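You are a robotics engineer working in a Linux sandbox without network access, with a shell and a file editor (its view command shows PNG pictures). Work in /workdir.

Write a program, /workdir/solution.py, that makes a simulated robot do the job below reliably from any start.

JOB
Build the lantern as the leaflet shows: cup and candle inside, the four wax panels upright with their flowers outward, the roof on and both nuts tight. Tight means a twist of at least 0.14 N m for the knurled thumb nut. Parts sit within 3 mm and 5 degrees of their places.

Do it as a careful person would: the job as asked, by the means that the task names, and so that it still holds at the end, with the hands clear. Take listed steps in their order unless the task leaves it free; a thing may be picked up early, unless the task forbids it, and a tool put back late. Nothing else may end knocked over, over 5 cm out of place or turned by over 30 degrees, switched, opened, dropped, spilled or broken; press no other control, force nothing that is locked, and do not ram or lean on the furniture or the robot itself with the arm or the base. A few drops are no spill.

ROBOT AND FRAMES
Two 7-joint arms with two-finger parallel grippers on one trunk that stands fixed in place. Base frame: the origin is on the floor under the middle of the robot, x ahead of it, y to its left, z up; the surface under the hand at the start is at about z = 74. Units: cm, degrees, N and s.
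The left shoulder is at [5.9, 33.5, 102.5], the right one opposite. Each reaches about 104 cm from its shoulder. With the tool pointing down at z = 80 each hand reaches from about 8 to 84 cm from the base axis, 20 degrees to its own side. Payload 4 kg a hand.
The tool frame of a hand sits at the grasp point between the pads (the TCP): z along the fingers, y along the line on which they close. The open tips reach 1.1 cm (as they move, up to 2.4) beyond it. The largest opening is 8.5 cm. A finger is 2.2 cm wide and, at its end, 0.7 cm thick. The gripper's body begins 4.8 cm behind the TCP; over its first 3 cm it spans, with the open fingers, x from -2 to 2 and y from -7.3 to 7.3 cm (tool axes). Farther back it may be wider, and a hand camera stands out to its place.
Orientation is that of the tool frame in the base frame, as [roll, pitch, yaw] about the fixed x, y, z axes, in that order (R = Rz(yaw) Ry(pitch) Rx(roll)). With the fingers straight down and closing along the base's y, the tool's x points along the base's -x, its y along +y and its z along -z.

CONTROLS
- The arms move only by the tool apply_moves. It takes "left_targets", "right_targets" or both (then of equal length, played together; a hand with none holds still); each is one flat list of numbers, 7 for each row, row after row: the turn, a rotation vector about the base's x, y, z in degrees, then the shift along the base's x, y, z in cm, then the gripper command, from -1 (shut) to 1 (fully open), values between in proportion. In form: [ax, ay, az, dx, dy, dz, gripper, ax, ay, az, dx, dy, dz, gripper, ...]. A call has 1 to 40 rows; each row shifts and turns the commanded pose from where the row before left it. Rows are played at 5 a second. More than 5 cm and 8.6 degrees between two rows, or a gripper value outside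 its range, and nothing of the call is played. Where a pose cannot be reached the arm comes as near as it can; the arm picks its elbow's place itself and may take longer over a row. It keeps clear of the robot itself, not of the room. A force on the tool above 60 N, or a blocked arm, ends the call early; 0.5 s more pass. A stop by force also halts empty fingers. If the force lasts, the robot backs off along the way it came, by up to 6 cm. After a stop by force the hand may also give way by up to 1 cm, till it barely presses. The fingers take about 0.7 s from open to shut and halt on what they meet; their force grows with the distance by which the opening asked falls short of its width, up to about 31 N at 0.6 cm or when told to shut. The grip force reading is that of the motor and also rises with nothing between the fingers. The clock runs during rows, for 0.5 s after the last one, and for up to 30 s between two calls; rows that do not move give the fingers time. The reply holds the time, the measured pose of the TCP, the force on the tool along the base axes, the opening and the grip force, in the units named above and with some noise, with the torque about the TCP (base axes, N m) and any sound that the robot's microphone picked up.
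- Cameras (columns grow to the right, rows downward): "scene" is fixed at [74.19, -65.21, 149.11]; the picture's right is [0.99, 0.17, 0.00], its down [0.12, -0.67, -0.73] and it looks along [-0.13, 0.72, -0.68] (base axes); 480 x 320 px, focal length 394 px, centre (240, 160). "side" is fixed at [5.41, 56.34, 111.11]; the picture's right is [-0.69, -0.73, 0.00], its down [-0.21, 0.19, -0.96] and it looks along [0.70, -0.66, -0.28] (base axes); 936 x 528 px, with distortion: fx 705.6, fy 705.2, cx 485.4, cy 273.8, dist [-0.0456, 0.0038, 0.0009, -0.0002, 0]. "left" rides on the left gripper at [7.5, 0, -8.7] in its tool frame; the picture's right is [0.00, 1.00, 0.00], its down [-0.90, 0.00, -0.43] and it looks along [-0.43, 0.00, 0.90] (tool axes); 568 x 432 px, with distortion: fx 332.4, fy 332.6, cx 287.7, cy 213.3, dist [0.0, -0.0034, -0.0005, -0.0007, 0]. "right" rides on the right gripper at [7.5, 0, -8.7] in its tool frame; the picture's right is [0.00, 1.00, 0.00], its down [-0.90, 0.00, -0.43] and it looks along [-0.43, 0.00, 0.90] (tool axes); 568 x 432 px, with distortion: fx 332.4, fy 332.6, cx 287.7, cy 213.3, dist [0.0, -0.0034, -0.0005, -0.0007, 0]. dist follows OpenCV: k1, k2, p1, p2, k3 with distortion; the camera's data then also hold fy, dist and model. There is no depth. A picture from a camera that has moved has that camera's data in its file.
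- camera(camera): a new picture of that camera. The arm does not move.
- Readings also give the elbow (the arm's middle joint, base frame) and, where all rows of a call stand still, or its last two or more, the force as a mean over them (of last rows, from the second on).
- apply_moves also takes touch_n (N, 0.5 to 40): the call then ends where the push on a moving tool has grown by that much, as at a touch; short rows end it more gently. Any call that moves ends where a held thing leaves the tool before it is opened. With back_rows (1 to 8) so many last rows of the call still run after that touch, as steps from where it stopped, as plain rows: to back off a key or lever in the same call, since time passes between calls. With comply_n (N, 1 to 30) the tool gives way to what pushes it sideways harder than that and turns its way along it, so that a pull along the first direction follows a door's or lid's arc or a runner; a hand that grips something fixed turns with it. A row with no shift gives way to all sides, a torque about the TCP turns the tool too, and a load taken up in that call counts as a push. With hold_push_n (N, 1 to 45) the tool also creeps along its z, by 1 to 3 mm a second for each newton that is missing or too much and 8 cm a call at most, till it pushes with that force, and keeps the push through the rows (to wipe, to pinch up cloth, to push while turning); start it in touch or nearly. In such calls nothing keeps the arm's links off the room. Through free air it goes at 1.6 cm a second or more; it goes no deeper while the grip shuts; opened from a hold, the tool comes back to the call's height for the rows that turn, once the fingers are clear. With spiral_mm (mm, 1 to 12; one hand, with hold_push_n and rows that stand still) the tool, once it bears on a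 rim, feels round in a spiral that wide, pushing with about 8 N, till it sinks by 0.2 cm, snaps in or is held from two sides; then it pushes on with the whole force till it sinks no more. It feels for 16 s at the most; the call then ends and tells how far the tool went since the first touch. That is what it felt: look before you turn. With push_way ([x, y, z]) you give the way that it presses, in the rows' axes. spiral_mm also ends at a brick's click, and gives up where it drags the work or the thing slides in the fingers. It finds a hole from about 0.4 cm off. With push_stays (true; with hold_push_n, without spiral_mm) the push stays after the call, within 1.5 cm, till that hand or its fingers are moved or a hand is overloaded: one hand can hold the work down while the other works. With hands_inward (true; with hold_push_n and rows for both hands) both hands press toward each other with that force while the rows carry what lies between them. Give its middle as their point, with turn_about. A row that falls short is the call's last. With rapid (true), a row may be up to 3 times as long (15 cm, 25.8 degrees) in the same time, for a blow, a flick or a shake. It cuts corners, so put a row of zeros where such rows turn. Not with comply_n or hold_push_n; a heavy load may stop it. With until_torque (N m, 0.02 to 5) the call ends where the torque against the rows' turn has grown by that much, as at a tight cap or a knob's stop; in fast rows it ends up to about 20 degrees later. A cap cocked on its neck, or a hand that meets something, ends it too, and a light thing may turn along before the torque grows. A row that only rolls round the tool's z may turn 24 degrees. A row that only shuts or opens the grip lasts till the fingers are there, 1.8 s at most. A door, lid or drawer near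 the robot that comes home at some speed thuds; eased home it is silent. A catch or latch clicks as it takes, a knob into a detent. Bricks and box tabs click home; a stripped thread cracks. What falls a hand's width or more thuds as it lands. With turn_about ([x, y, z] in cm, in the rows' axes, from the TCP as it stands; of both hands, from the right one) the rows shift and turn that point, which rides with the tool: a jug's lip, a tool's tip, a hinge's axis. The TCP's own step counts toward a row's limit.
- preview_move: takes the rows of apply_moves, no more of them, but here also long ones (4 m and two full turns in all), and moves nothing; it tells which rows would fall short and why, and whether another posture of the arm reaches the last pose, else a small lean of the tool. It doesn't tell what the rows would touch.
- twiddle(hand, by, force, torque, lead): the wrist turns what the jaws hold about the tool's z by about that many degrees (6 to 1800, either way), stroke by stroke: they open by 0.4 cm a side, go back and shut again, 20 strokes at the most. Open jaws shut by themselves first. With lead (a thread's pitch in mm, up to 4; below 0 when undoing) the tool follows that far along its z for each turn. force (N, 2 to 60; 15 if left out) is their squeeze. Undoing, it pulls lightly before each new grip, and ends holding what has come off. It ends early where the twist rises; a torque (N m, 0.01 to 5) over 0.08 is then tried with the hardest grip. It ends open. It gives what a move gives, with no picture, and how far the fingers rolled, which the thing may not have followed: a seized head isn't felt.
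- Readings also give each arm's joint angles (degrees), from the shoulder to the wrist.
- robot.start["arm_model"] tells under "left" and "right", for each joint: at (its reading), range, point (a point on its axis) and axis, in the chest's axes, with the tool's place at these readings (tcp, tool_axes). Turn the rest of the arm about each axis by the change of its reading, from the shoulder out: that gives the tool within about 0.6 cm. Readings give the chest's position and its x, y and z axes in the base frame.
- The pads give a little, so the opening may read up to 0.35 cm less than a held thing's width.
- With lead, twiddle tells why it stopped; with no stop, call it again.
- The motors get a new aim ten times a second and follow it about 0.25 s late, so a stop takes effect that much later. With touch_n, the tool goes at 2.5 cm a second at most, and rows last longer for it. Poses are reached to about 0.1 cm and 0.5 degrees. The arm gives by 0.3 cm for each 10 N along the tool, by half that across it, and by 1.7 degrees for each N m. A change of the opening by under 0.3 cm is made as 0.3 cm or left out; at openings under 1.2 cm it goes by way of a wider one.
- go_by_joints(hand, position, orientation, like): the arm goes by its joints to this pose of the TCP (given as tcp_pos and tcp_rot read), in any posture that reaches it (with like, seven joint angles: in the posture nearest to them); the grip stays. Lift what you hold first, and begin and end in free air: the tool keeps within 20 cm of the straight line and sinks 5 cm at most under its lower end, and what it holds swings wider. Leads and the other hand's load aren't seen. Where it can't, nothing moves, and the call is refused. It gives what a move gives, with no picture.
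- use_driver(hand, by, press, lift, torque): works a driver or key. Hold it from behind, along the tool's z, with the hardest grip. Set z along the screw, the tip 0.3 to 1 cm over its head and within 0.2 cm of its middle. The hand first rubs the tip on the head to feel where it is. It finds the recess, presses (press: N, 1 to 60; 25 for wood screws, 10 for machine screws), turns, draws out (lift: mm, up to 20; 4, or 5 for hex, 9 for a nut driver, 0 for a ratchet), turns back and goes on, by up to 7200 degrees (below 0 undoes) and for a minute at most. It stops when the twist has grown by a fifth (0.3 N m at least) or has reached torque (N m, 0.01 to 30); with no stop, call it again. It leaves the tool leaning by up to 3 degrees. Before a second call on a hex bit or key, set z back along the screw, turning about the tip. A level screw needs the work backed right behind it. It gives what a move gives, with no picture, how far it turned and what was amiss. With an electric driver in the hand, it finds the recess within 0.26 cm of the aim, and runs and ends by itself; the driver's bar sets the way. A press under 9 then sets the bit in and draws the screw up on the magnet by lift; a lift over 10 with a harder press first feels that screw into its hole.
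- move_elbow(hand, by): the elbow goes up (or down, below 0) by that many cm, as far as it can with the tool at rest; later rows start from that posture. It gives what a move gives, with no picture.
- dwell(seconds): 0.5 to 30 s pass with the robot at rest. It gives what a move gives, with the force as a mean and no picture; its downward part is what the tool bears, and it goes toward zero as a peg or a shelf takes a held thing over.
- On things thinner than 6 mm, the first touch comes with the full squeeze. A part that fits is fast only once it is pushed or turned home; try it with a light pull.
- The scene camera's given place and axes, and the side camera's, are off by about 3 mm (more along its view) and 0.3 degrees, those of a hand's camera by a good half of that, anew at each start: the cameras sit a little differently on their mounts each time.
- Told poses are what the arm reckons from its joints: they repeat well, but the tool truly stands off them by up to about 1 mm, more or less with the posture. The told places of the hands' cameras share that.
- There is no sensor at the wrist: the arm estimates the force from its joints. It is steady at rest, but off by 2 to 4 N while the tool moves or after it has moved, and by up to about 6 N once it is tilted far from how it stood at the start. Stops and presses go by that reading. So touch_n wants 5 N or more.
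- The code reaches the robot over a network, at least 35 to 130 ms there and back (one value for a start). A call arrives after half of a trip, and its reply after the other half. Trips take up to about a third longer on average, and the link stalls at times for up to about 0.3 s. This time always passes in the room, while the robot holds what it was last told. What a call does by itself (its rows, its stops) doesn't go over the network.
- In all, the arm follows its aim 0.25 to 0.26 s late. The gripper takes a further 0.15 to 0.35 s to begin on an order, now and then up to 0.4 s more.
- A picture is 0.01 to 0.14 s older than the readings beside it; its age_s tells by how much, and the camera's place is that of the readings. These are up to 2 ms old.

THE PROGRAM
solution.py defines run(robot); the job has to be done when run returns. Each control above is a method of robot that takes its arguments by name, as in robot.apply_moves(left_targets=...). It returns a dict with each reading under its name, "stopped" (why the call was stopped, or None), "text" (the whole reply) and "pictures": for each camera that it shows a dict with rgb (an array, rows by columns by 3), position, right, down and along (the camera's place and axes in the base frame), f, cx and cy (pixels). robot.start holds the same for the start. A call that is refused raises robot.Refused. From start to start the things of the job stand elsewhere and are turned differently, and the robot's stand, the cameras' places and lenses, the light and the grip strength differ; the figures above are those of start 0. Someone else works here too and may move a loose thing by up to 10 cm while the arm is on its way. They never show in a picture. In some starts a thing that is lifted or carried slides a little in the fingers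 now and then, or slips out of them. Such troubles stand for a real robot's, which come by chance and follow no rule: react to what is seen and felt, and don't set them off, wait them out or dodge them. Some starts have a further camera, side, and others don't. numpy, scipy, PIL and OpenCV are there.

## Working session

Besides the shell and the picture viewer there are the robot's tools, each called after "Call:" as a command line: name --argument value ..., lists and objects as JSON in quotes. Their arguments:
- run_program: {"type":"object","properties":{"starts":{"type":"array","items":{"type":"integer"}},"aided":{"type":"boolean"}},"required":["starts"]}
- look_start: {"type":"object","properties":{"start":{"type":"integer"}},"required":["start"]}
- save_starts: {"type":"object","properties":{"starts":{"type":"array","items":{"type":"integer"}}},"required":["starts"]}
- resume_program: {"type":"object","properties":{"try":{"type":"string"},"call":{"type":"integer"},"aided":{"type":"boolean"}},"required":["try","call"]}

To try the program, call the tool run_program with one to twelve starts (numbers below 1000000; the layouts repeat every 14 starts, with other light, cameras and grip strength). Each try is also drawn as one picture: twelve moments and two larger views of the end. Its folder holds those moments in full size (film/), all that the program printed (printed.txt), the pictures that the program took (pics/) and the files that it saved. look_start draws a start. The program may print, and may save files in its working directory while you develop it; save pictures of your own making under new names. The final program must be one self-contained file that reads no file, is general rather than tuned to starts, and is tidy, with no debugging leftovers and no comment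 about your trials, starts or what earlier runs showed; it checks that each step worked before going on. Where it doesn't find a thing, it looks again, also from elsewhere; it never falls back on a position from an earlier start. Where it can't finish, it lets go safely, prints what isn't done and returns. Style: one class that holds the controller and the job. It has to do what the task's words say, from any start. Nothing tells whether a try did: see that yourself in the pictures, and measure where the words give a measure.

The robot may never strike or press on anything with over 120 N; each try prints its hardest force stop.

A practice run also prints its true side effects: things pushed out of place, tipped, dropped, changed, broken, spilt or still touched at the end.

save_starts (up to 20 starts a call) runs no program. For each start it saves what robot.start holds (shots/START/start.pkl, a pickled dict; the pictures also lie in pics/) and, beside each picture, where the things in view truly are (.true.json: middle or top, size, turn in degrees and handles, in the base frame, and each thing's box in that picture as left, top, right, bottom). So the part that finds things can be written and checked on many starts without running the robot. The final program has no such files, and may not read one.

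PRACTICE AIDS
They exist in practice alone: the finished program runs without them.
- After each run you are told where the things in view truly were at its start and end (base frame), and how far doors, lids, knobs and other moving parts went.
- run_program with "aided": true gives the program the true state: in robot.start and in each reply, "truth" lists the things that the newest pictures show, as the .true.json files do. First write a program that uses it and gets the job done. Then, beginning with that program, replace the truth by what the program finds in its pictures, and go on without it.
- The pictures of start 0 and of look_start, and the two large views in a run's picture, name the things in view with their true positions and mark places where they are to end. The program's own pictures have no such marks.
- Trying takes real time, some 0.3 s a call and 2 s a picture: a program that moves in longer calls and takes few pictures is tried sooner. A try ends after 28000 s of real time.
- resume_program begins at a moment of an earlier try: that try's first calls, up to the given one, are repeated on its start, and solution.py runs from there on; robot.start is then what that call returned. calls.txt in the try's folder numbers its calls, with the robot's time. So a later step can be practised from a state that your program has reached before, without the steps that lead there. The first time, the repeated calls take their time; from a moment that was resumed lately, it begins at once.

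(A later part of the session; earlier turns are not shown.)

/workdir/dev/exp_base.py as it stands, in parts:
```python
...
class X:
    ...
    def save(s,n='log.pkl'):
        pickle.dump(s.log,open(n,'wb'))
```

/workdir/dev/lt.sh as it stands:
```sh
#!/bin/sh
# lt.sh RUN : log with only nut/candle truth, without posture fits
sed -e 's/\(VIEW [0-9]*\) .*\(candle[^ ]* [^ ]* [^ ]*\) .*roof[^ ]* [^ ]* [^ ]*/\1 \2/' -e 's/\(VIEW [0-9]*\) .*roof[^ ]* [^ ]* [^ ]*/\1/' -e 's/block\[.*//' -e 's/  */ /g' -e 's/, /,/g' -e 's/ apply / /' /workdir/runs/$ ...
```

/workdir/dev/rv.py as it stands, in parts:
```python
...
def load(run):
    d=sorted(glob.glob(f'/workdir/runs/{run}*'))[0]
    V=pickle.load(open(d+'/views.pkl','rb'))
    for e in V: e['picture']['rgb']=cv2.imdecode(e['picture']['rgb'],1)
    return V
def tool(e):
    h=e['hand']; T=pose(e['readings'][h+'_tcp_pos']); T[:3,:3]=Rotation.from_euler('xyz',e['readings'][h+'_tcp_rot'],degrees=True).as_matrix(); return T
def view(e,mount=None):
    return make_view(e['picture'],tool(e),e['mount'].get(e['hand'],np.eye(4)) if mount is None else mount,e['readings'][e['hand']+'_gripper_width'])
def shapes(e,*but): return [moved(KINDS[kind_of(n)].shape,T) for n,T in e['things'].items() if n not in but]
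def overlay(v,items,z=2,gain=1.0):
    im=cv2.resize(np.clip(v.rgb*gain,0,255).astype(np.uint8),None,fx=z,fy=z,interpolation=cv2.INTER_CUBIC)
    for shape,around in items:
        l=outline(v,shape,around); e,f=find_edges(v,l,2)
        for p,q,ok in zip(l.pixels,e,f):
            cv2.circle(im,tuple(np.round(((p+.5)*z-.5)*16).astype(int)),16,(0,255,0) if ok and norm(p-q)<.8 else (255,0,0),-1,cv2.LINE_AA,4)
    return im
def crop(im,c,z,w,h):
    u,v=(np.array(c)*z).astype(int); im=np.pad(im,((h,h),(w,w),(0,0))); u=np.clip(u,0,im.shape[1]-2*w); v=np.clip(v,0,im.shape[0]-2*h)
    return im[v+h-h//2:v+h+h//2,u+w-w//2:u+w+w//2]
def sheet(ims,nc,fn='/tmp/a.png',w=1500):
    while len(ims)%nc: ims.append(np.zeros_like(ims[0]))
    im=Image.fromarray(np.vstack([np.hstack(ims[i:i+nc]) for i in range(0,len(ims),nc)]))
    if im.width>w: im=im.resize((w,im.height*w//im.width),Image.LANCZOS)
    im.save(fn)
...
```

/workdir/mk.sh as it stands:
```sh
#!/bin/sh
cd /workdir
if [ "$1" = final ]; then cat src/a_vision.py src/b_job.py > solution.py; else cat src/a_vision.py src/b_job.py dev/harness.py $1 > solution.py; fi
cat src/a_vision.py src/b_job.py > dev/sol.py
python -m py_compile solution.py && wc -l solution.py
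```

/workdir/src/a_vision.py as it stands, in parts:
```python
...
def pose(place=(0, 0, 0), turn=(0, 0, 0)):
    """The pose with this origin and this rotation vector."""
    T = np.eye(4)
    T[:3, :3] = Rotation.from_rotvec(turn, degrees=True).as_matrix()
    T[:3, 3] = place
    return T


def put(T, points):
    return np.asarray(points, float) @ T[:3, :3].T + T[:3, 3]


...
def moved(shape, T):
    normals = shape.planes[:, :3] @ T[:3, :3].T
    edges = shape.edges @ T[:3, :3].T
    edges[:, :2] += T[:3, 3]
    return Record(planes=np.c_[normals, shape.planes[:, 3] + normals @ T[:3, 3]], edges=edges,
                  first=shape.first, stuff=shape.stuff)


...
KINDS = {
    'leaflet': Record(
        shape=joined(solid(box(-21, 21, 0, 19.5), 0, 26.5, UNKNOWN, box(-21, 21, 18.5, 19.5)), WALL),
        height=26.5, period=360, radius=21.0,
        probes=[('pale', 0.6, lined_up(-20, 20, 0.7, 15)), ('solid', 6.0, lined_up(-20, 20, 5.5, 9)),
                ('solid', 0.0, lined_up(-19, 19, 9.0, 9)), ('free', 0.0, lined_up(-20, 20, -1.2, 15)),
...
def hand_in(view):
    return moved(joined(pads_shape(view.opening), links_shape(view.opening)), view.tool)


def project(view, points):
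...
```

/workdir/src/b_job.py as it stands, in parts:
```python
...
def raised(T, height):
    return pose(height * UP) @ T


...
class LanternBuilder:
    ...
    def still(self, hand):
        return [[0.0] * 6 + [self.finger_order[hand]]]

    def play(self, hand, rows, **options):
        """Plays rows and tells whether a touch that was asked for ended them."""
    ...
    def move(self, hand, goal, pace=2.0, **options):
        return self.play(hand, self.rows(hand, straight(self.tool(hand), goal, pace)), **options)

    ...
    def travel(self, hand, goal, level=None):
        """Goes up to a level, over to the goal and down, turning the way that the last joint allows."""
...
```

```bash
cd /workdir; dev/lt.sh 021_start257 | awk '/SCRAMBLED/{f=1} f' | sed -n '353,361p;484,518p' | sed 's/J3,7[^LTs]*//' | cut -c1-230; echo ======; dev/lt.sh 021_start258 | awk '/SCRAMBLED/{f=1} f' | grep -B16 -A6 "seat: the nut 1 does not" | sed 's/J3,7[^LTs]*//' | cut -c1-230; python - <<'E'
from PIL import Image
ims=[Image.open(f'runs/021_start259/film/{n}.png').convert('RGB') for n in ('09_112s','10_127s')]
print(ims[0].size)
im=Image.new('RGB',(ims[0].width*2,ims[0].height)); [im.paste(i,(i.width*k,0)) for k,i in enumerate(ims)]; im.save('/tmp/a.png')
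E
```

```text
 #316 r n6 t548.1 p[67.03,-24.0,79.41] r[179.9,-0.1,37.8] F[1.3,0.5,0.9] w5.0 g0.0 
 #317 r n1 t548.9 p[67.07,-23.93,79.0] r[179.9,-0.1,37.8] F[1.4,1.2,0.3] w5.0 g0.0 
 #318 r n1 t549.7 p[67.12,-24.02,78.57] r[179.9,-0.1,37.8] F[2.8,1.7,0.9] w5.0 g0.0 
 #319 r n1 t551.2 p[67.1,-24.0,78.61] r[179.9,-0.1,37.8] F[2.6,1.3,0.8] w3.28 g27.8 
 #320 r n3 t552.8 p[67.05,-24.02,81.65] r[179.9,-0.2,37.8] F[1.6,1.3,-0.5] w0.0 g22.5 stopped in row 3 (right hand): the held thing left the tool; the commanded pose is now the measured one L<[ 67.03 -24.04 77.04] y37.8 t0.1>
 ! install: the roof slipped out of the fingers
 > survey
 #321 r n13 t553.7 p[67.08,-24.03,83.42] r[179.9,-0.2,37.8] F[2.2,1.3,0.5] w0.0 g22.5 stopped in row 1 (right hand): the held thing left the tool; the commanded pose is now the measured one 
 ! survey: stopped in row 1 (right hand): the held thing left the tool; the commanded pose is now the measured one
 #401 r n1 t853.5 p[70.09,-15.09,76.94] r[180.0,0.0,-15.2] F[1.0,3.7,-0.3] w2.07 g28.3 
 > seat right frame <[-4.6 -4.6 9.6] y180.0 t0.0>
 #402 r n16 t855.0 p[70.04,-15.07,86.24] r[180.0,0.0,-15.2] F[2.0,-0.3,-0.3] w0.0 g22.8 stopped in row 5 (right hand): the held thing left the tool; the commanded pose is now the measured one L<[ 70.03 -15.07 83.3 ] y-15.0 t0.0>
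 ! seat: the nut 1 slipped out of the fingers
 ! install: the nut 1 slipped out of the fingers
 > survey
 #403 r n15 t858.7 p[46.86,-33.51,104.0] r[179.9,0.1,-0.2] F[0.8,0.9,0.2] w0.0 g22.0 
 #404 l n9 t861.1 p[52.05,13.98,106.01] r[-179.8,-12.0,-23.2] F[-0.3,-0.7,0.1] w8.52 g0.0 
 #405 VIEW 90 candle[60.3,-3.6,77.8]y-178 nut[57.0,-9.4,83.8]y43 nut[70.0,-15.7,75.0]y172t51 
 #406 l n9 t863.6 p[72.59,11.94,106.01] r[179.6,-24.9,-17.9] F[-1.6,-0.7,0.9] w8.52 g0.1 
 #407 VIEW 91 candle[60.3,-3.6,77.8]y-178 nut[57.0,-9.4,83.8]y43 nut[70.0,-15.7,75.0]y172t51 leaflet[86.3,10.6,87.3]y-41 
 #408 l n13 t867.0 p[46.92,33.45,104.02] r[-180.0,-0.1,0.3] F[1.2,1.7,1.9] w8.52 g0.0 
 #409 r n1 t868.8 p[46.88,-33.49,103.99] r[179.9,0.1,-0.2] F[0.6,0.9,-0.5] w8.52 g0.1 
 #410 r n9 t871.2 p[54.0,-14.0,106.01] r[-179.9,-12.0,22.1] F[2.4,1.1,-0.3] w8.52 g0.1 
 #411 VIEW 92 candle[60.3,-3.6,77.8]y-178 nut[57.0,-9.4,83.8]y43 nut[70.0,-15.7,75.0]y172t51 
 #412 r n11 t874.2 p[79.25,-13.89,106.0] r[-179.9,-25.2,15.1] F[2.4,1.7,-0.8] w8.52 g0.1 
 #413 VIEW 93 candle[60.3,-3.6,77.8]y-178 nut[57.0,-9.4,83.8]y43 nut[70.0,-15.7,75.0]y172t51 leaflet[86.3,10.6,87.3]y-41 
 > find_dropped 4 recs nut 1
 #414 r n22 t880.9 p[70.01,-15.57,90.97] r[-180.0,0.2,-104.2] F[1.4,1.1,0.4] w8.52 g0.1 
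 #415 VIEW 94 candle[60.3,-3.6,77.8]y-178 nut[57.0,-9.4,83.8]y43 nut[70.0,-15.7,75.0]y172t51 leaflet[86.3,10.6,87.3]y-41 
 #416 r n18 t885.2 p[70.01,-15.56,90.93] r[179.8,-0.1,15.5] F[1.4,0.1,-0.3] w8.52 g0.0 
 #417 VIEW 95 candle[60.3,-3.6,77.8]y-178 nut[57.0,-9.4,83.8]y43 nut[70.0,-15.7,75.0]y172t51 leaflet[86.3,10.6,87.3]y-41 
 #418 r n19 t889.8 p[69.97,-15.57,91.05] r[-180.0,0.2,135.5] F[2.7,1.5,-1.1] w8.52 g0.1 
 #419 VIEW 96 candle[60.3,-3.6,77.8]y-178 nut[57.0,-9.4,83.8]y43 nut[70.0,-15.7,75.0]y172t51 leaflet[86.3,10.6,87.3]y-41 
 POSTURE nut sup 0.71 <[ 70.08 -15.56 74. ] y12.3 t0.0>
 < find_dropped True
 > ready_frame
 > install ['nut 1']
 > pick right nut 1 <[ 70.08 -15.56 76.89] y-62.7 t0.0>
 #420 r n32 t898.7 p[70.03,-15.59,81.05] r[-180.0,-0.1,-62.6] F[2.1,1.4,-0.2] w8.52 g0.1 
 #421 r n1 t900.5 p[70.03,-15.6,81.07] r[-180.0,-0.2,-62.6] F[2.0,1.3,-0.2] w3.67 g0.0 
 #422 VIEW 97 candle[60.3,-3.6,77.8]y-178 nut[57.0,-9.4,83.8]y43 nut[70.0,-15.7,75.0]y172t51 leaflet[86.3,10.6,87.3]y-41 
 fit nut sup 0.44 n 57 d [-0.04 -0.01 0. ] r [-0. 0. -0.] -> <[ 70.03 -15.57 74. ] y12.3 t0.0>
 ! pick: the nut 1 is no longer where it was
 ! install: the nut 1 is no longer where it was
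======
 #335 VIEW 75 candle[60.9,3.9,77.8]y103 nut[55.9,-8.0,74.8]y-120 nut[61.6,-2.6,83.8]y-122 
 fit nut sup 0.94 n 57 d [-0.1 -0.05 0. ] r [-0. 0. 0.] -> <[55.95 -7.98 74. ] y0.0 t0.0>
 #336 l n2 t738.5 p[56.03,-8.01,79.58] r[179.8,0.0,-104.8] F[1.5,-1.2,0.5] w3.69 g0.0 
 #337 VIEW 76 candle[60.9,3.9,77.8]y103 nut[55.9,-8.0,74.8]y-120 nut[61.6,-2.6,83.8]y-122 
 fit nut sup 0.92 n 56 d [0.01 0.04 0. ] r [-0. -0. -0.] -> <[55.95 -7.94 74. ] y-0.0 t0.0>
 #338 l n4 t740.1 p[55.88,-7.97,77.64] r[179.8,0.0,-105.2] F[2.5,-0.7,-0.7] w3.69 g0.1 
 #339 l n1 t741.0 p[55.91,-7.86,77.31] r[179.8,0.0,-105.3] F[2.1,-1.1,0.3] w3.69 g0.0 
 #340 l n1 t741.8 p[55.97,-7.93,76.87] r[179.8,0.0,-105.3] F[-0.1,-1.1,0.5] w3.69 g0.0 
 #341 l n1 t743.2 p[55.99,-7.93,76.91] r[179.9,-0.1,-105.3] F[-0.1,-1.3,0.6] w2.05 g43.4 
 > seat left frame <[4.6 4.6 9.6] y-90.0 t0.0>
 #342 l n19 t747.6 p[60.14,10.34,88.93] r[-179.9,0.1,-38.3] F[0.7,-0.5,1.3] w2.05 g43.9 L<[60.15 10.34 86.02] y-38.0 t0.3>
 #343 VIEW 77 candle[60.9,3.9,77.8]y103 nut[60.1,10.3,86.8]y-53 nut[61.6,-2.6,83.8]y-122 
 fit nut sup 0.62 n 30 d [-0.02 -0.02 -0.07] r [ 0. 0. -0.] -> <[60.13 10.32 85.95] y-38.0 t0.3>
 fit nut sup 0.42 n 29 d [0.02 0.03 0.56] r [-0. 0. -0.] -> <[60.17 10.37 85.98] y-38.0 t0.3>
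 fit nut sup 0.52 n 33 d [-0.01 -0.01 1.12] r [-0. -0. -0.] -> <[60.14 10.32 85.94] y-38.0 t0.3>
 fit nut sup 0.40 n 29 d [ 0.02 -0.03 -0. ] r [0.04 0.05 0. ] -> <[60.17 10.31 86.02] y-38.0 t0.3>
 ! seat: the nut 1 does not sit right in the fingers
 ! install: the nut 1 does not sit right in the fingers
 > put_back left
 > set_down left <[55.95 -7.94 74. ] y-0.0 t0.0> 15.30
 #344 l n10 t750.5 p[55.87,-7.96,92.22] r[179.8,-0.5,-0.6] F[1.3,-1.1,-0.9] w2.05 g44.0 L<[55.91 -7.97 89.31] y-0.3 t0.4>
 #345 l n36 t758.4 p[55.94,-7.95,77.15] r[179.7,0.0,0.0] F[-0.6,1.1,8.0] w2.05 g44.0 L<[55.95 -7.97 74.24] y0.3 t0.2>
 > let_go left nut 1
(640, 400)
```

View /tmp/a.png

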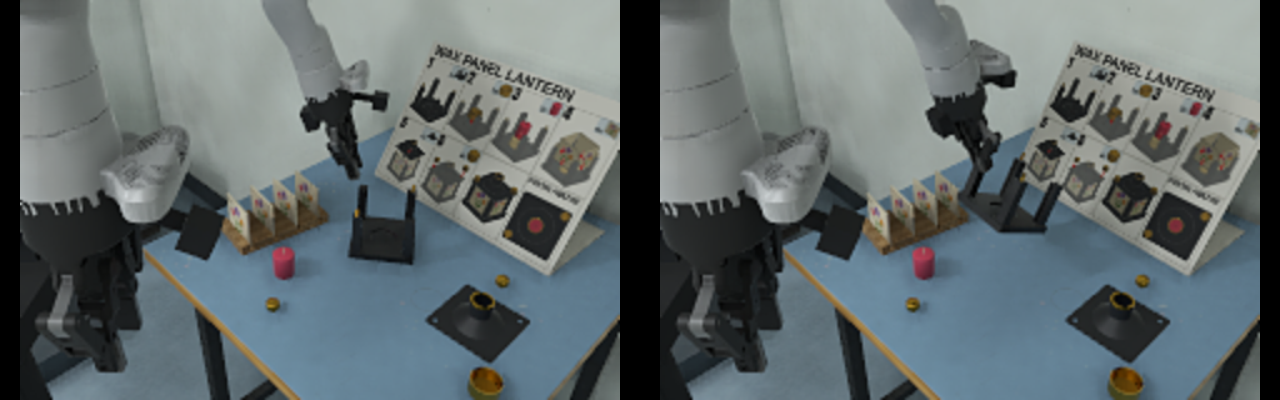

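```bash
cd /workdir/dev; python - <<'E'
from rv import *
V=load('021_start257'); ims=[]
for i in (94,95,96,97):
    v=view(V[i]); c=project(v,np.array([[70,-15.7,75.0]]))[0]
    ims.append(crop(cv2.resize(np.clip(v.rgb,0,255).astype(np.uint8),None,fx=5,fy=5,interpolation=cv2.INTER_CUBIC),c,5,380,380))
V=load('021_start258'); e=V[77]; v=view(e); T=e['things']['nut 1']
im=overlay(v,[(moved(KINDS['nut'].shape,T),[hand_in(v),*shapes(e,'nut 1')])],3); c=project(v,put(T,[[0,0,1]]))[0]
ims+= [crop(im,c,3,380,380), crop(cv2.resize(np.clip(v.rgb,0,255).astype(np.uint8),None,fx=3,fy=3,interpolation=cv2.INTER_CUBIC),c,3,380,380), cv2.resize(np.clip(v.rgb,0,255).astype(np.uint8),(380,380))]
sheet(ims,4)
E
cd /workdir; cat > dev/exp_block.py <<'E'


def run(robot):
    b = _B[0] = LanternBuilder.__new__(LanternBuilder)
    b.robot = robot; b.readings = dict(robot.start); b.finger_order = {'left': -1.0, 'right': 1.0}; b.things = {}
    b.shoulder = {'left': np.array([5.9, 33.5, 102.5]), 'right': np.array([5.9, -33.5, 102.5])}
    goal = pose((-0.35, -30.48, 6.1)) @ b.tool('left')
    def show():
        r = b.readings
        print(r['clock'], r['left_tcp_pos'], r['left_tcp_rot'], r['left_wrist_force'], r['left_joint angles'], r['left_elbow'], r['right_elbow'], r['stopped'] if 'stopped' in r else '')
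    show()
    for step in (lambda: b.travel('left', goal, goal[2, 3]), lambda: b.play('left', b.still('left') * 5), lambda: b.move('left', raised(b.tool('left'), 5.9), 2.5)):
        try: step()
        except Trouble as t: print(t)
        show(); print([l for l in b.readings['text'].split('\n') if not l.startswith(('left_', 'right_', 'clock', 'chest'))])
        robot.camera(camera='scene')
E
./mk.sh dev/exp_block.py
```

```text
1589 solution.py
```

View /tmp/a.png

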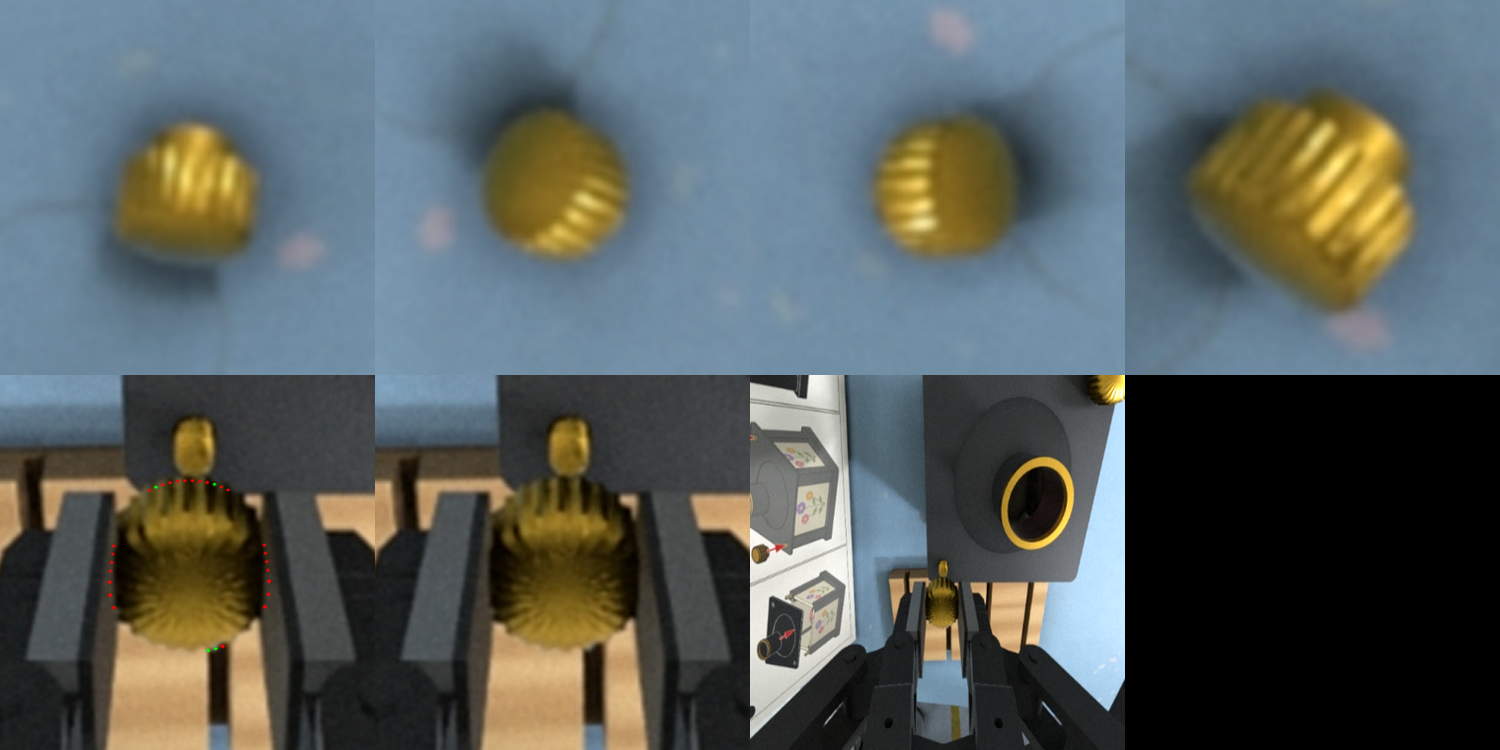

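Call:
resume_program --try "runs/021_start259" --call 63 --aided true

```text
start 259: the program ran to its end; ended at 126 s after 6 calls; force stops 0; side effects: wl frame is still touched; picture: runs/022_start259/film.png
truly, at the start (base frame, cm): lantern frame middle [73.3, 15.5, 79.0], turned 173.0 degrees; candle cup middle [61.2, -9.4, 75.1], turned 131.0 degrees; votive candle middle [56.1, 6.5, 76.7], turned 137.0 degrees; flower wax panel middle [47.2, 15.6, 78.2], turned -55.0 degrees; flower wax panel middle [51.1, 18.4, 78.2], turned -55.0 degrees; flower wax panel middle [55.1, 21.2, 78.2], turned -55.0 degrees; flower wax panel middle [59.0, 23.9, 78.2], turned -55.0 degrees; lantern roof middle [86.8, -3.5, 76.3], turned -44.0 degrees; knurled thumb nut middle [92.3, 4.7, 74.8], turned -58.0 degrees; knurled thumb nut middle [69.5, -4.5, 74.8], turned 137.0 degrees; slotted panel block middle [53.1, 19.8, 75.0], turned -55.0 degrees
truly, at the end (base frame, cm): lantern frame middle [70.6, -13.6, 81.3], turned 174.0 degrees; candle cup middle [85.1, -16.0, 75.1], turned 131.0 degrees; votive candle middle [56.1, 6.5, 76.7], turned 137.0 degrees; flower wax panel middle [47.2, 15.6, 78.2], turned -55.0 degrees; flower wax panel middle [51.1, 18.4, 78.2], turned -55.0 degrees; flower wax panel middle [55.1, 21.2, 78.2], turned -55.0 degrees; flower wax panel middle [59.0, 23.9, 78.2], turned -55.0 degrees; lantern roof middle [86.8, -3.5, 76.3], turned -44.0 degrees; knurled thumb nut middle [92.3, 4.7, 74.8], turned -58.0 degrees; knurled thumb nut middle [55.0, -2.0, 74.8], turned 136.0 degrees; slotted panel block middle [53.1, 19.8, 75.0], turned -55.0 degrees
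118.6 [69.35, 20.47, 82.22] [179.7, -20.0, -7.4] [1.2, 1.3, -0.6] [10.8, 45.9, -1.3, 84.8, 4.1, 29.4, -7.4] [35.8, 27.9, 131.8] [16.69, -34.4, 143.2] None
the left hand did not get where it was sent
122.0 [68.54, -9.75, 86.28] [-179.5, -18.8, -7.8] [0.7, 1.2, -10.7] [40.1, 60.4, 5.6, 43.7, 5.5, 60.1, -32.4] [34.41, 9.8, 123.21] [16.69, -34.4, 143.2] None
["left joints allow a turn about the tool's z of: [220.0, -160.0]"]
123.8 [68.58, -9.73, 86.28] [-179.5, -18.7, -7.9] [-0.3, 1.1, -8.5] [40.0, 60.4, 5.6, 43.6, 5.6, 60.1, -32.1] [34.4, 9.88, 123.22] [16.69, -34.4, 143.2] None
["left joints allow a turn about the tool's z of: [220.0, -160.0]"]
stopped in row 3 (left hand): the arm was blocked; the commanded pose is now the measured one
125.6 [68.17, -9.07, 86.78] [-178.3, -15.8, -8.0] [2.5, -0.4, -9.6] [39.3, 61.8, 5.2, 38.7, 5.0, 66.7, -31.1] [35.1, 9.9, 122.29] [16.69, -34.4, 143.2] stopped in row 3 (left hand): the arm was blocked; the commanded pose is now the measured one
["left joints allow a turn about the tool's z of: [220.0, -160.0]", 'stops so far: 1', 'stopped in row 3 (left hand): the arm was blocked; the commanded pose is now the measured one']
```

```bash
cd /workdir && cat mk.sh && wc -l src/*.py && ls dev runs | head -120
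```

```text
#!/bin/sh
cd /workdir
if [ "$1" = final ]; then cat src/a_vision.py src/b_job.py > solution.py; else cat src/a_vision.py src/b_job.py dev/harness.py $1 > solution.py; fi
cat src/a_vision.py src/b_job.py > dev/sol.py
python -m py_compile solution.py && wc -l solution.py
  619 src/a_vision.py
  856 src/b_job.py
 1475 total
dev:
a_v2.py
a_v3.py
a_v4.py
a_v5.py
a_v6.py
b_job_old.py
b_v2.py
b_v3.py
b_v4.py
b_v5.py
b_v6.py
cam.py
dv.py
exp_base.py
exp_block.py
exp_cal.py
exp_nut.py
exp_scramble.py
exp_survey.py
exp_tip.py
exp_tw.py
geo_frame.py
geo_rest.py
harness.py
layouts.pkl
lg.sh
lt.sh
mock.py
mock2.py
mock3.py
mock4.py
mock5.py
mounts.pkl
plan_draw.py
rv.py
sheet.py
sol.py
summ.py
t1.py
t_c242.py
t_cal.py
t_cal2.py
t_cam.py
t_close.py
t_col.py
t_fit.py
t_fp.py
t_held.py
t_moved.py
t_n.py
t_ov.py
t_pad2.py
t_pads.py
t_post.py
t_post2.py
t_prof.py
t_refind.py
t_roofin.py
t_round.py
t_round2.py
t_search.py
t_slide.py
t_slide2.py
t_slide3.py
t_slide4.py
t_stock.py
t_sz.py
t_table.py
t_tables.py
t_up.py
tables.pkl
truth.py
vis0.py

runs:
002_start0
003_start5
004_start5
006_start0
006_start1
006_start10
006_start11
006_start2
006_start3
006_start4
006_start5
006_start6
006_start7
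006_start8
006_start9
007_start2
008_start2
009_start16
009_start2
009_start3
009_start6
010_start198
010_start199
011_start198
012_start198
013_start198
014_start210
014_start211
014_start213
014_start214
014_start215
014_start217
015_start220
015_start221
015_start222
015_start223
015_start224
015_start225
015_start226
015_start227
015_start228
015_start229
015_start230
015_start231
```

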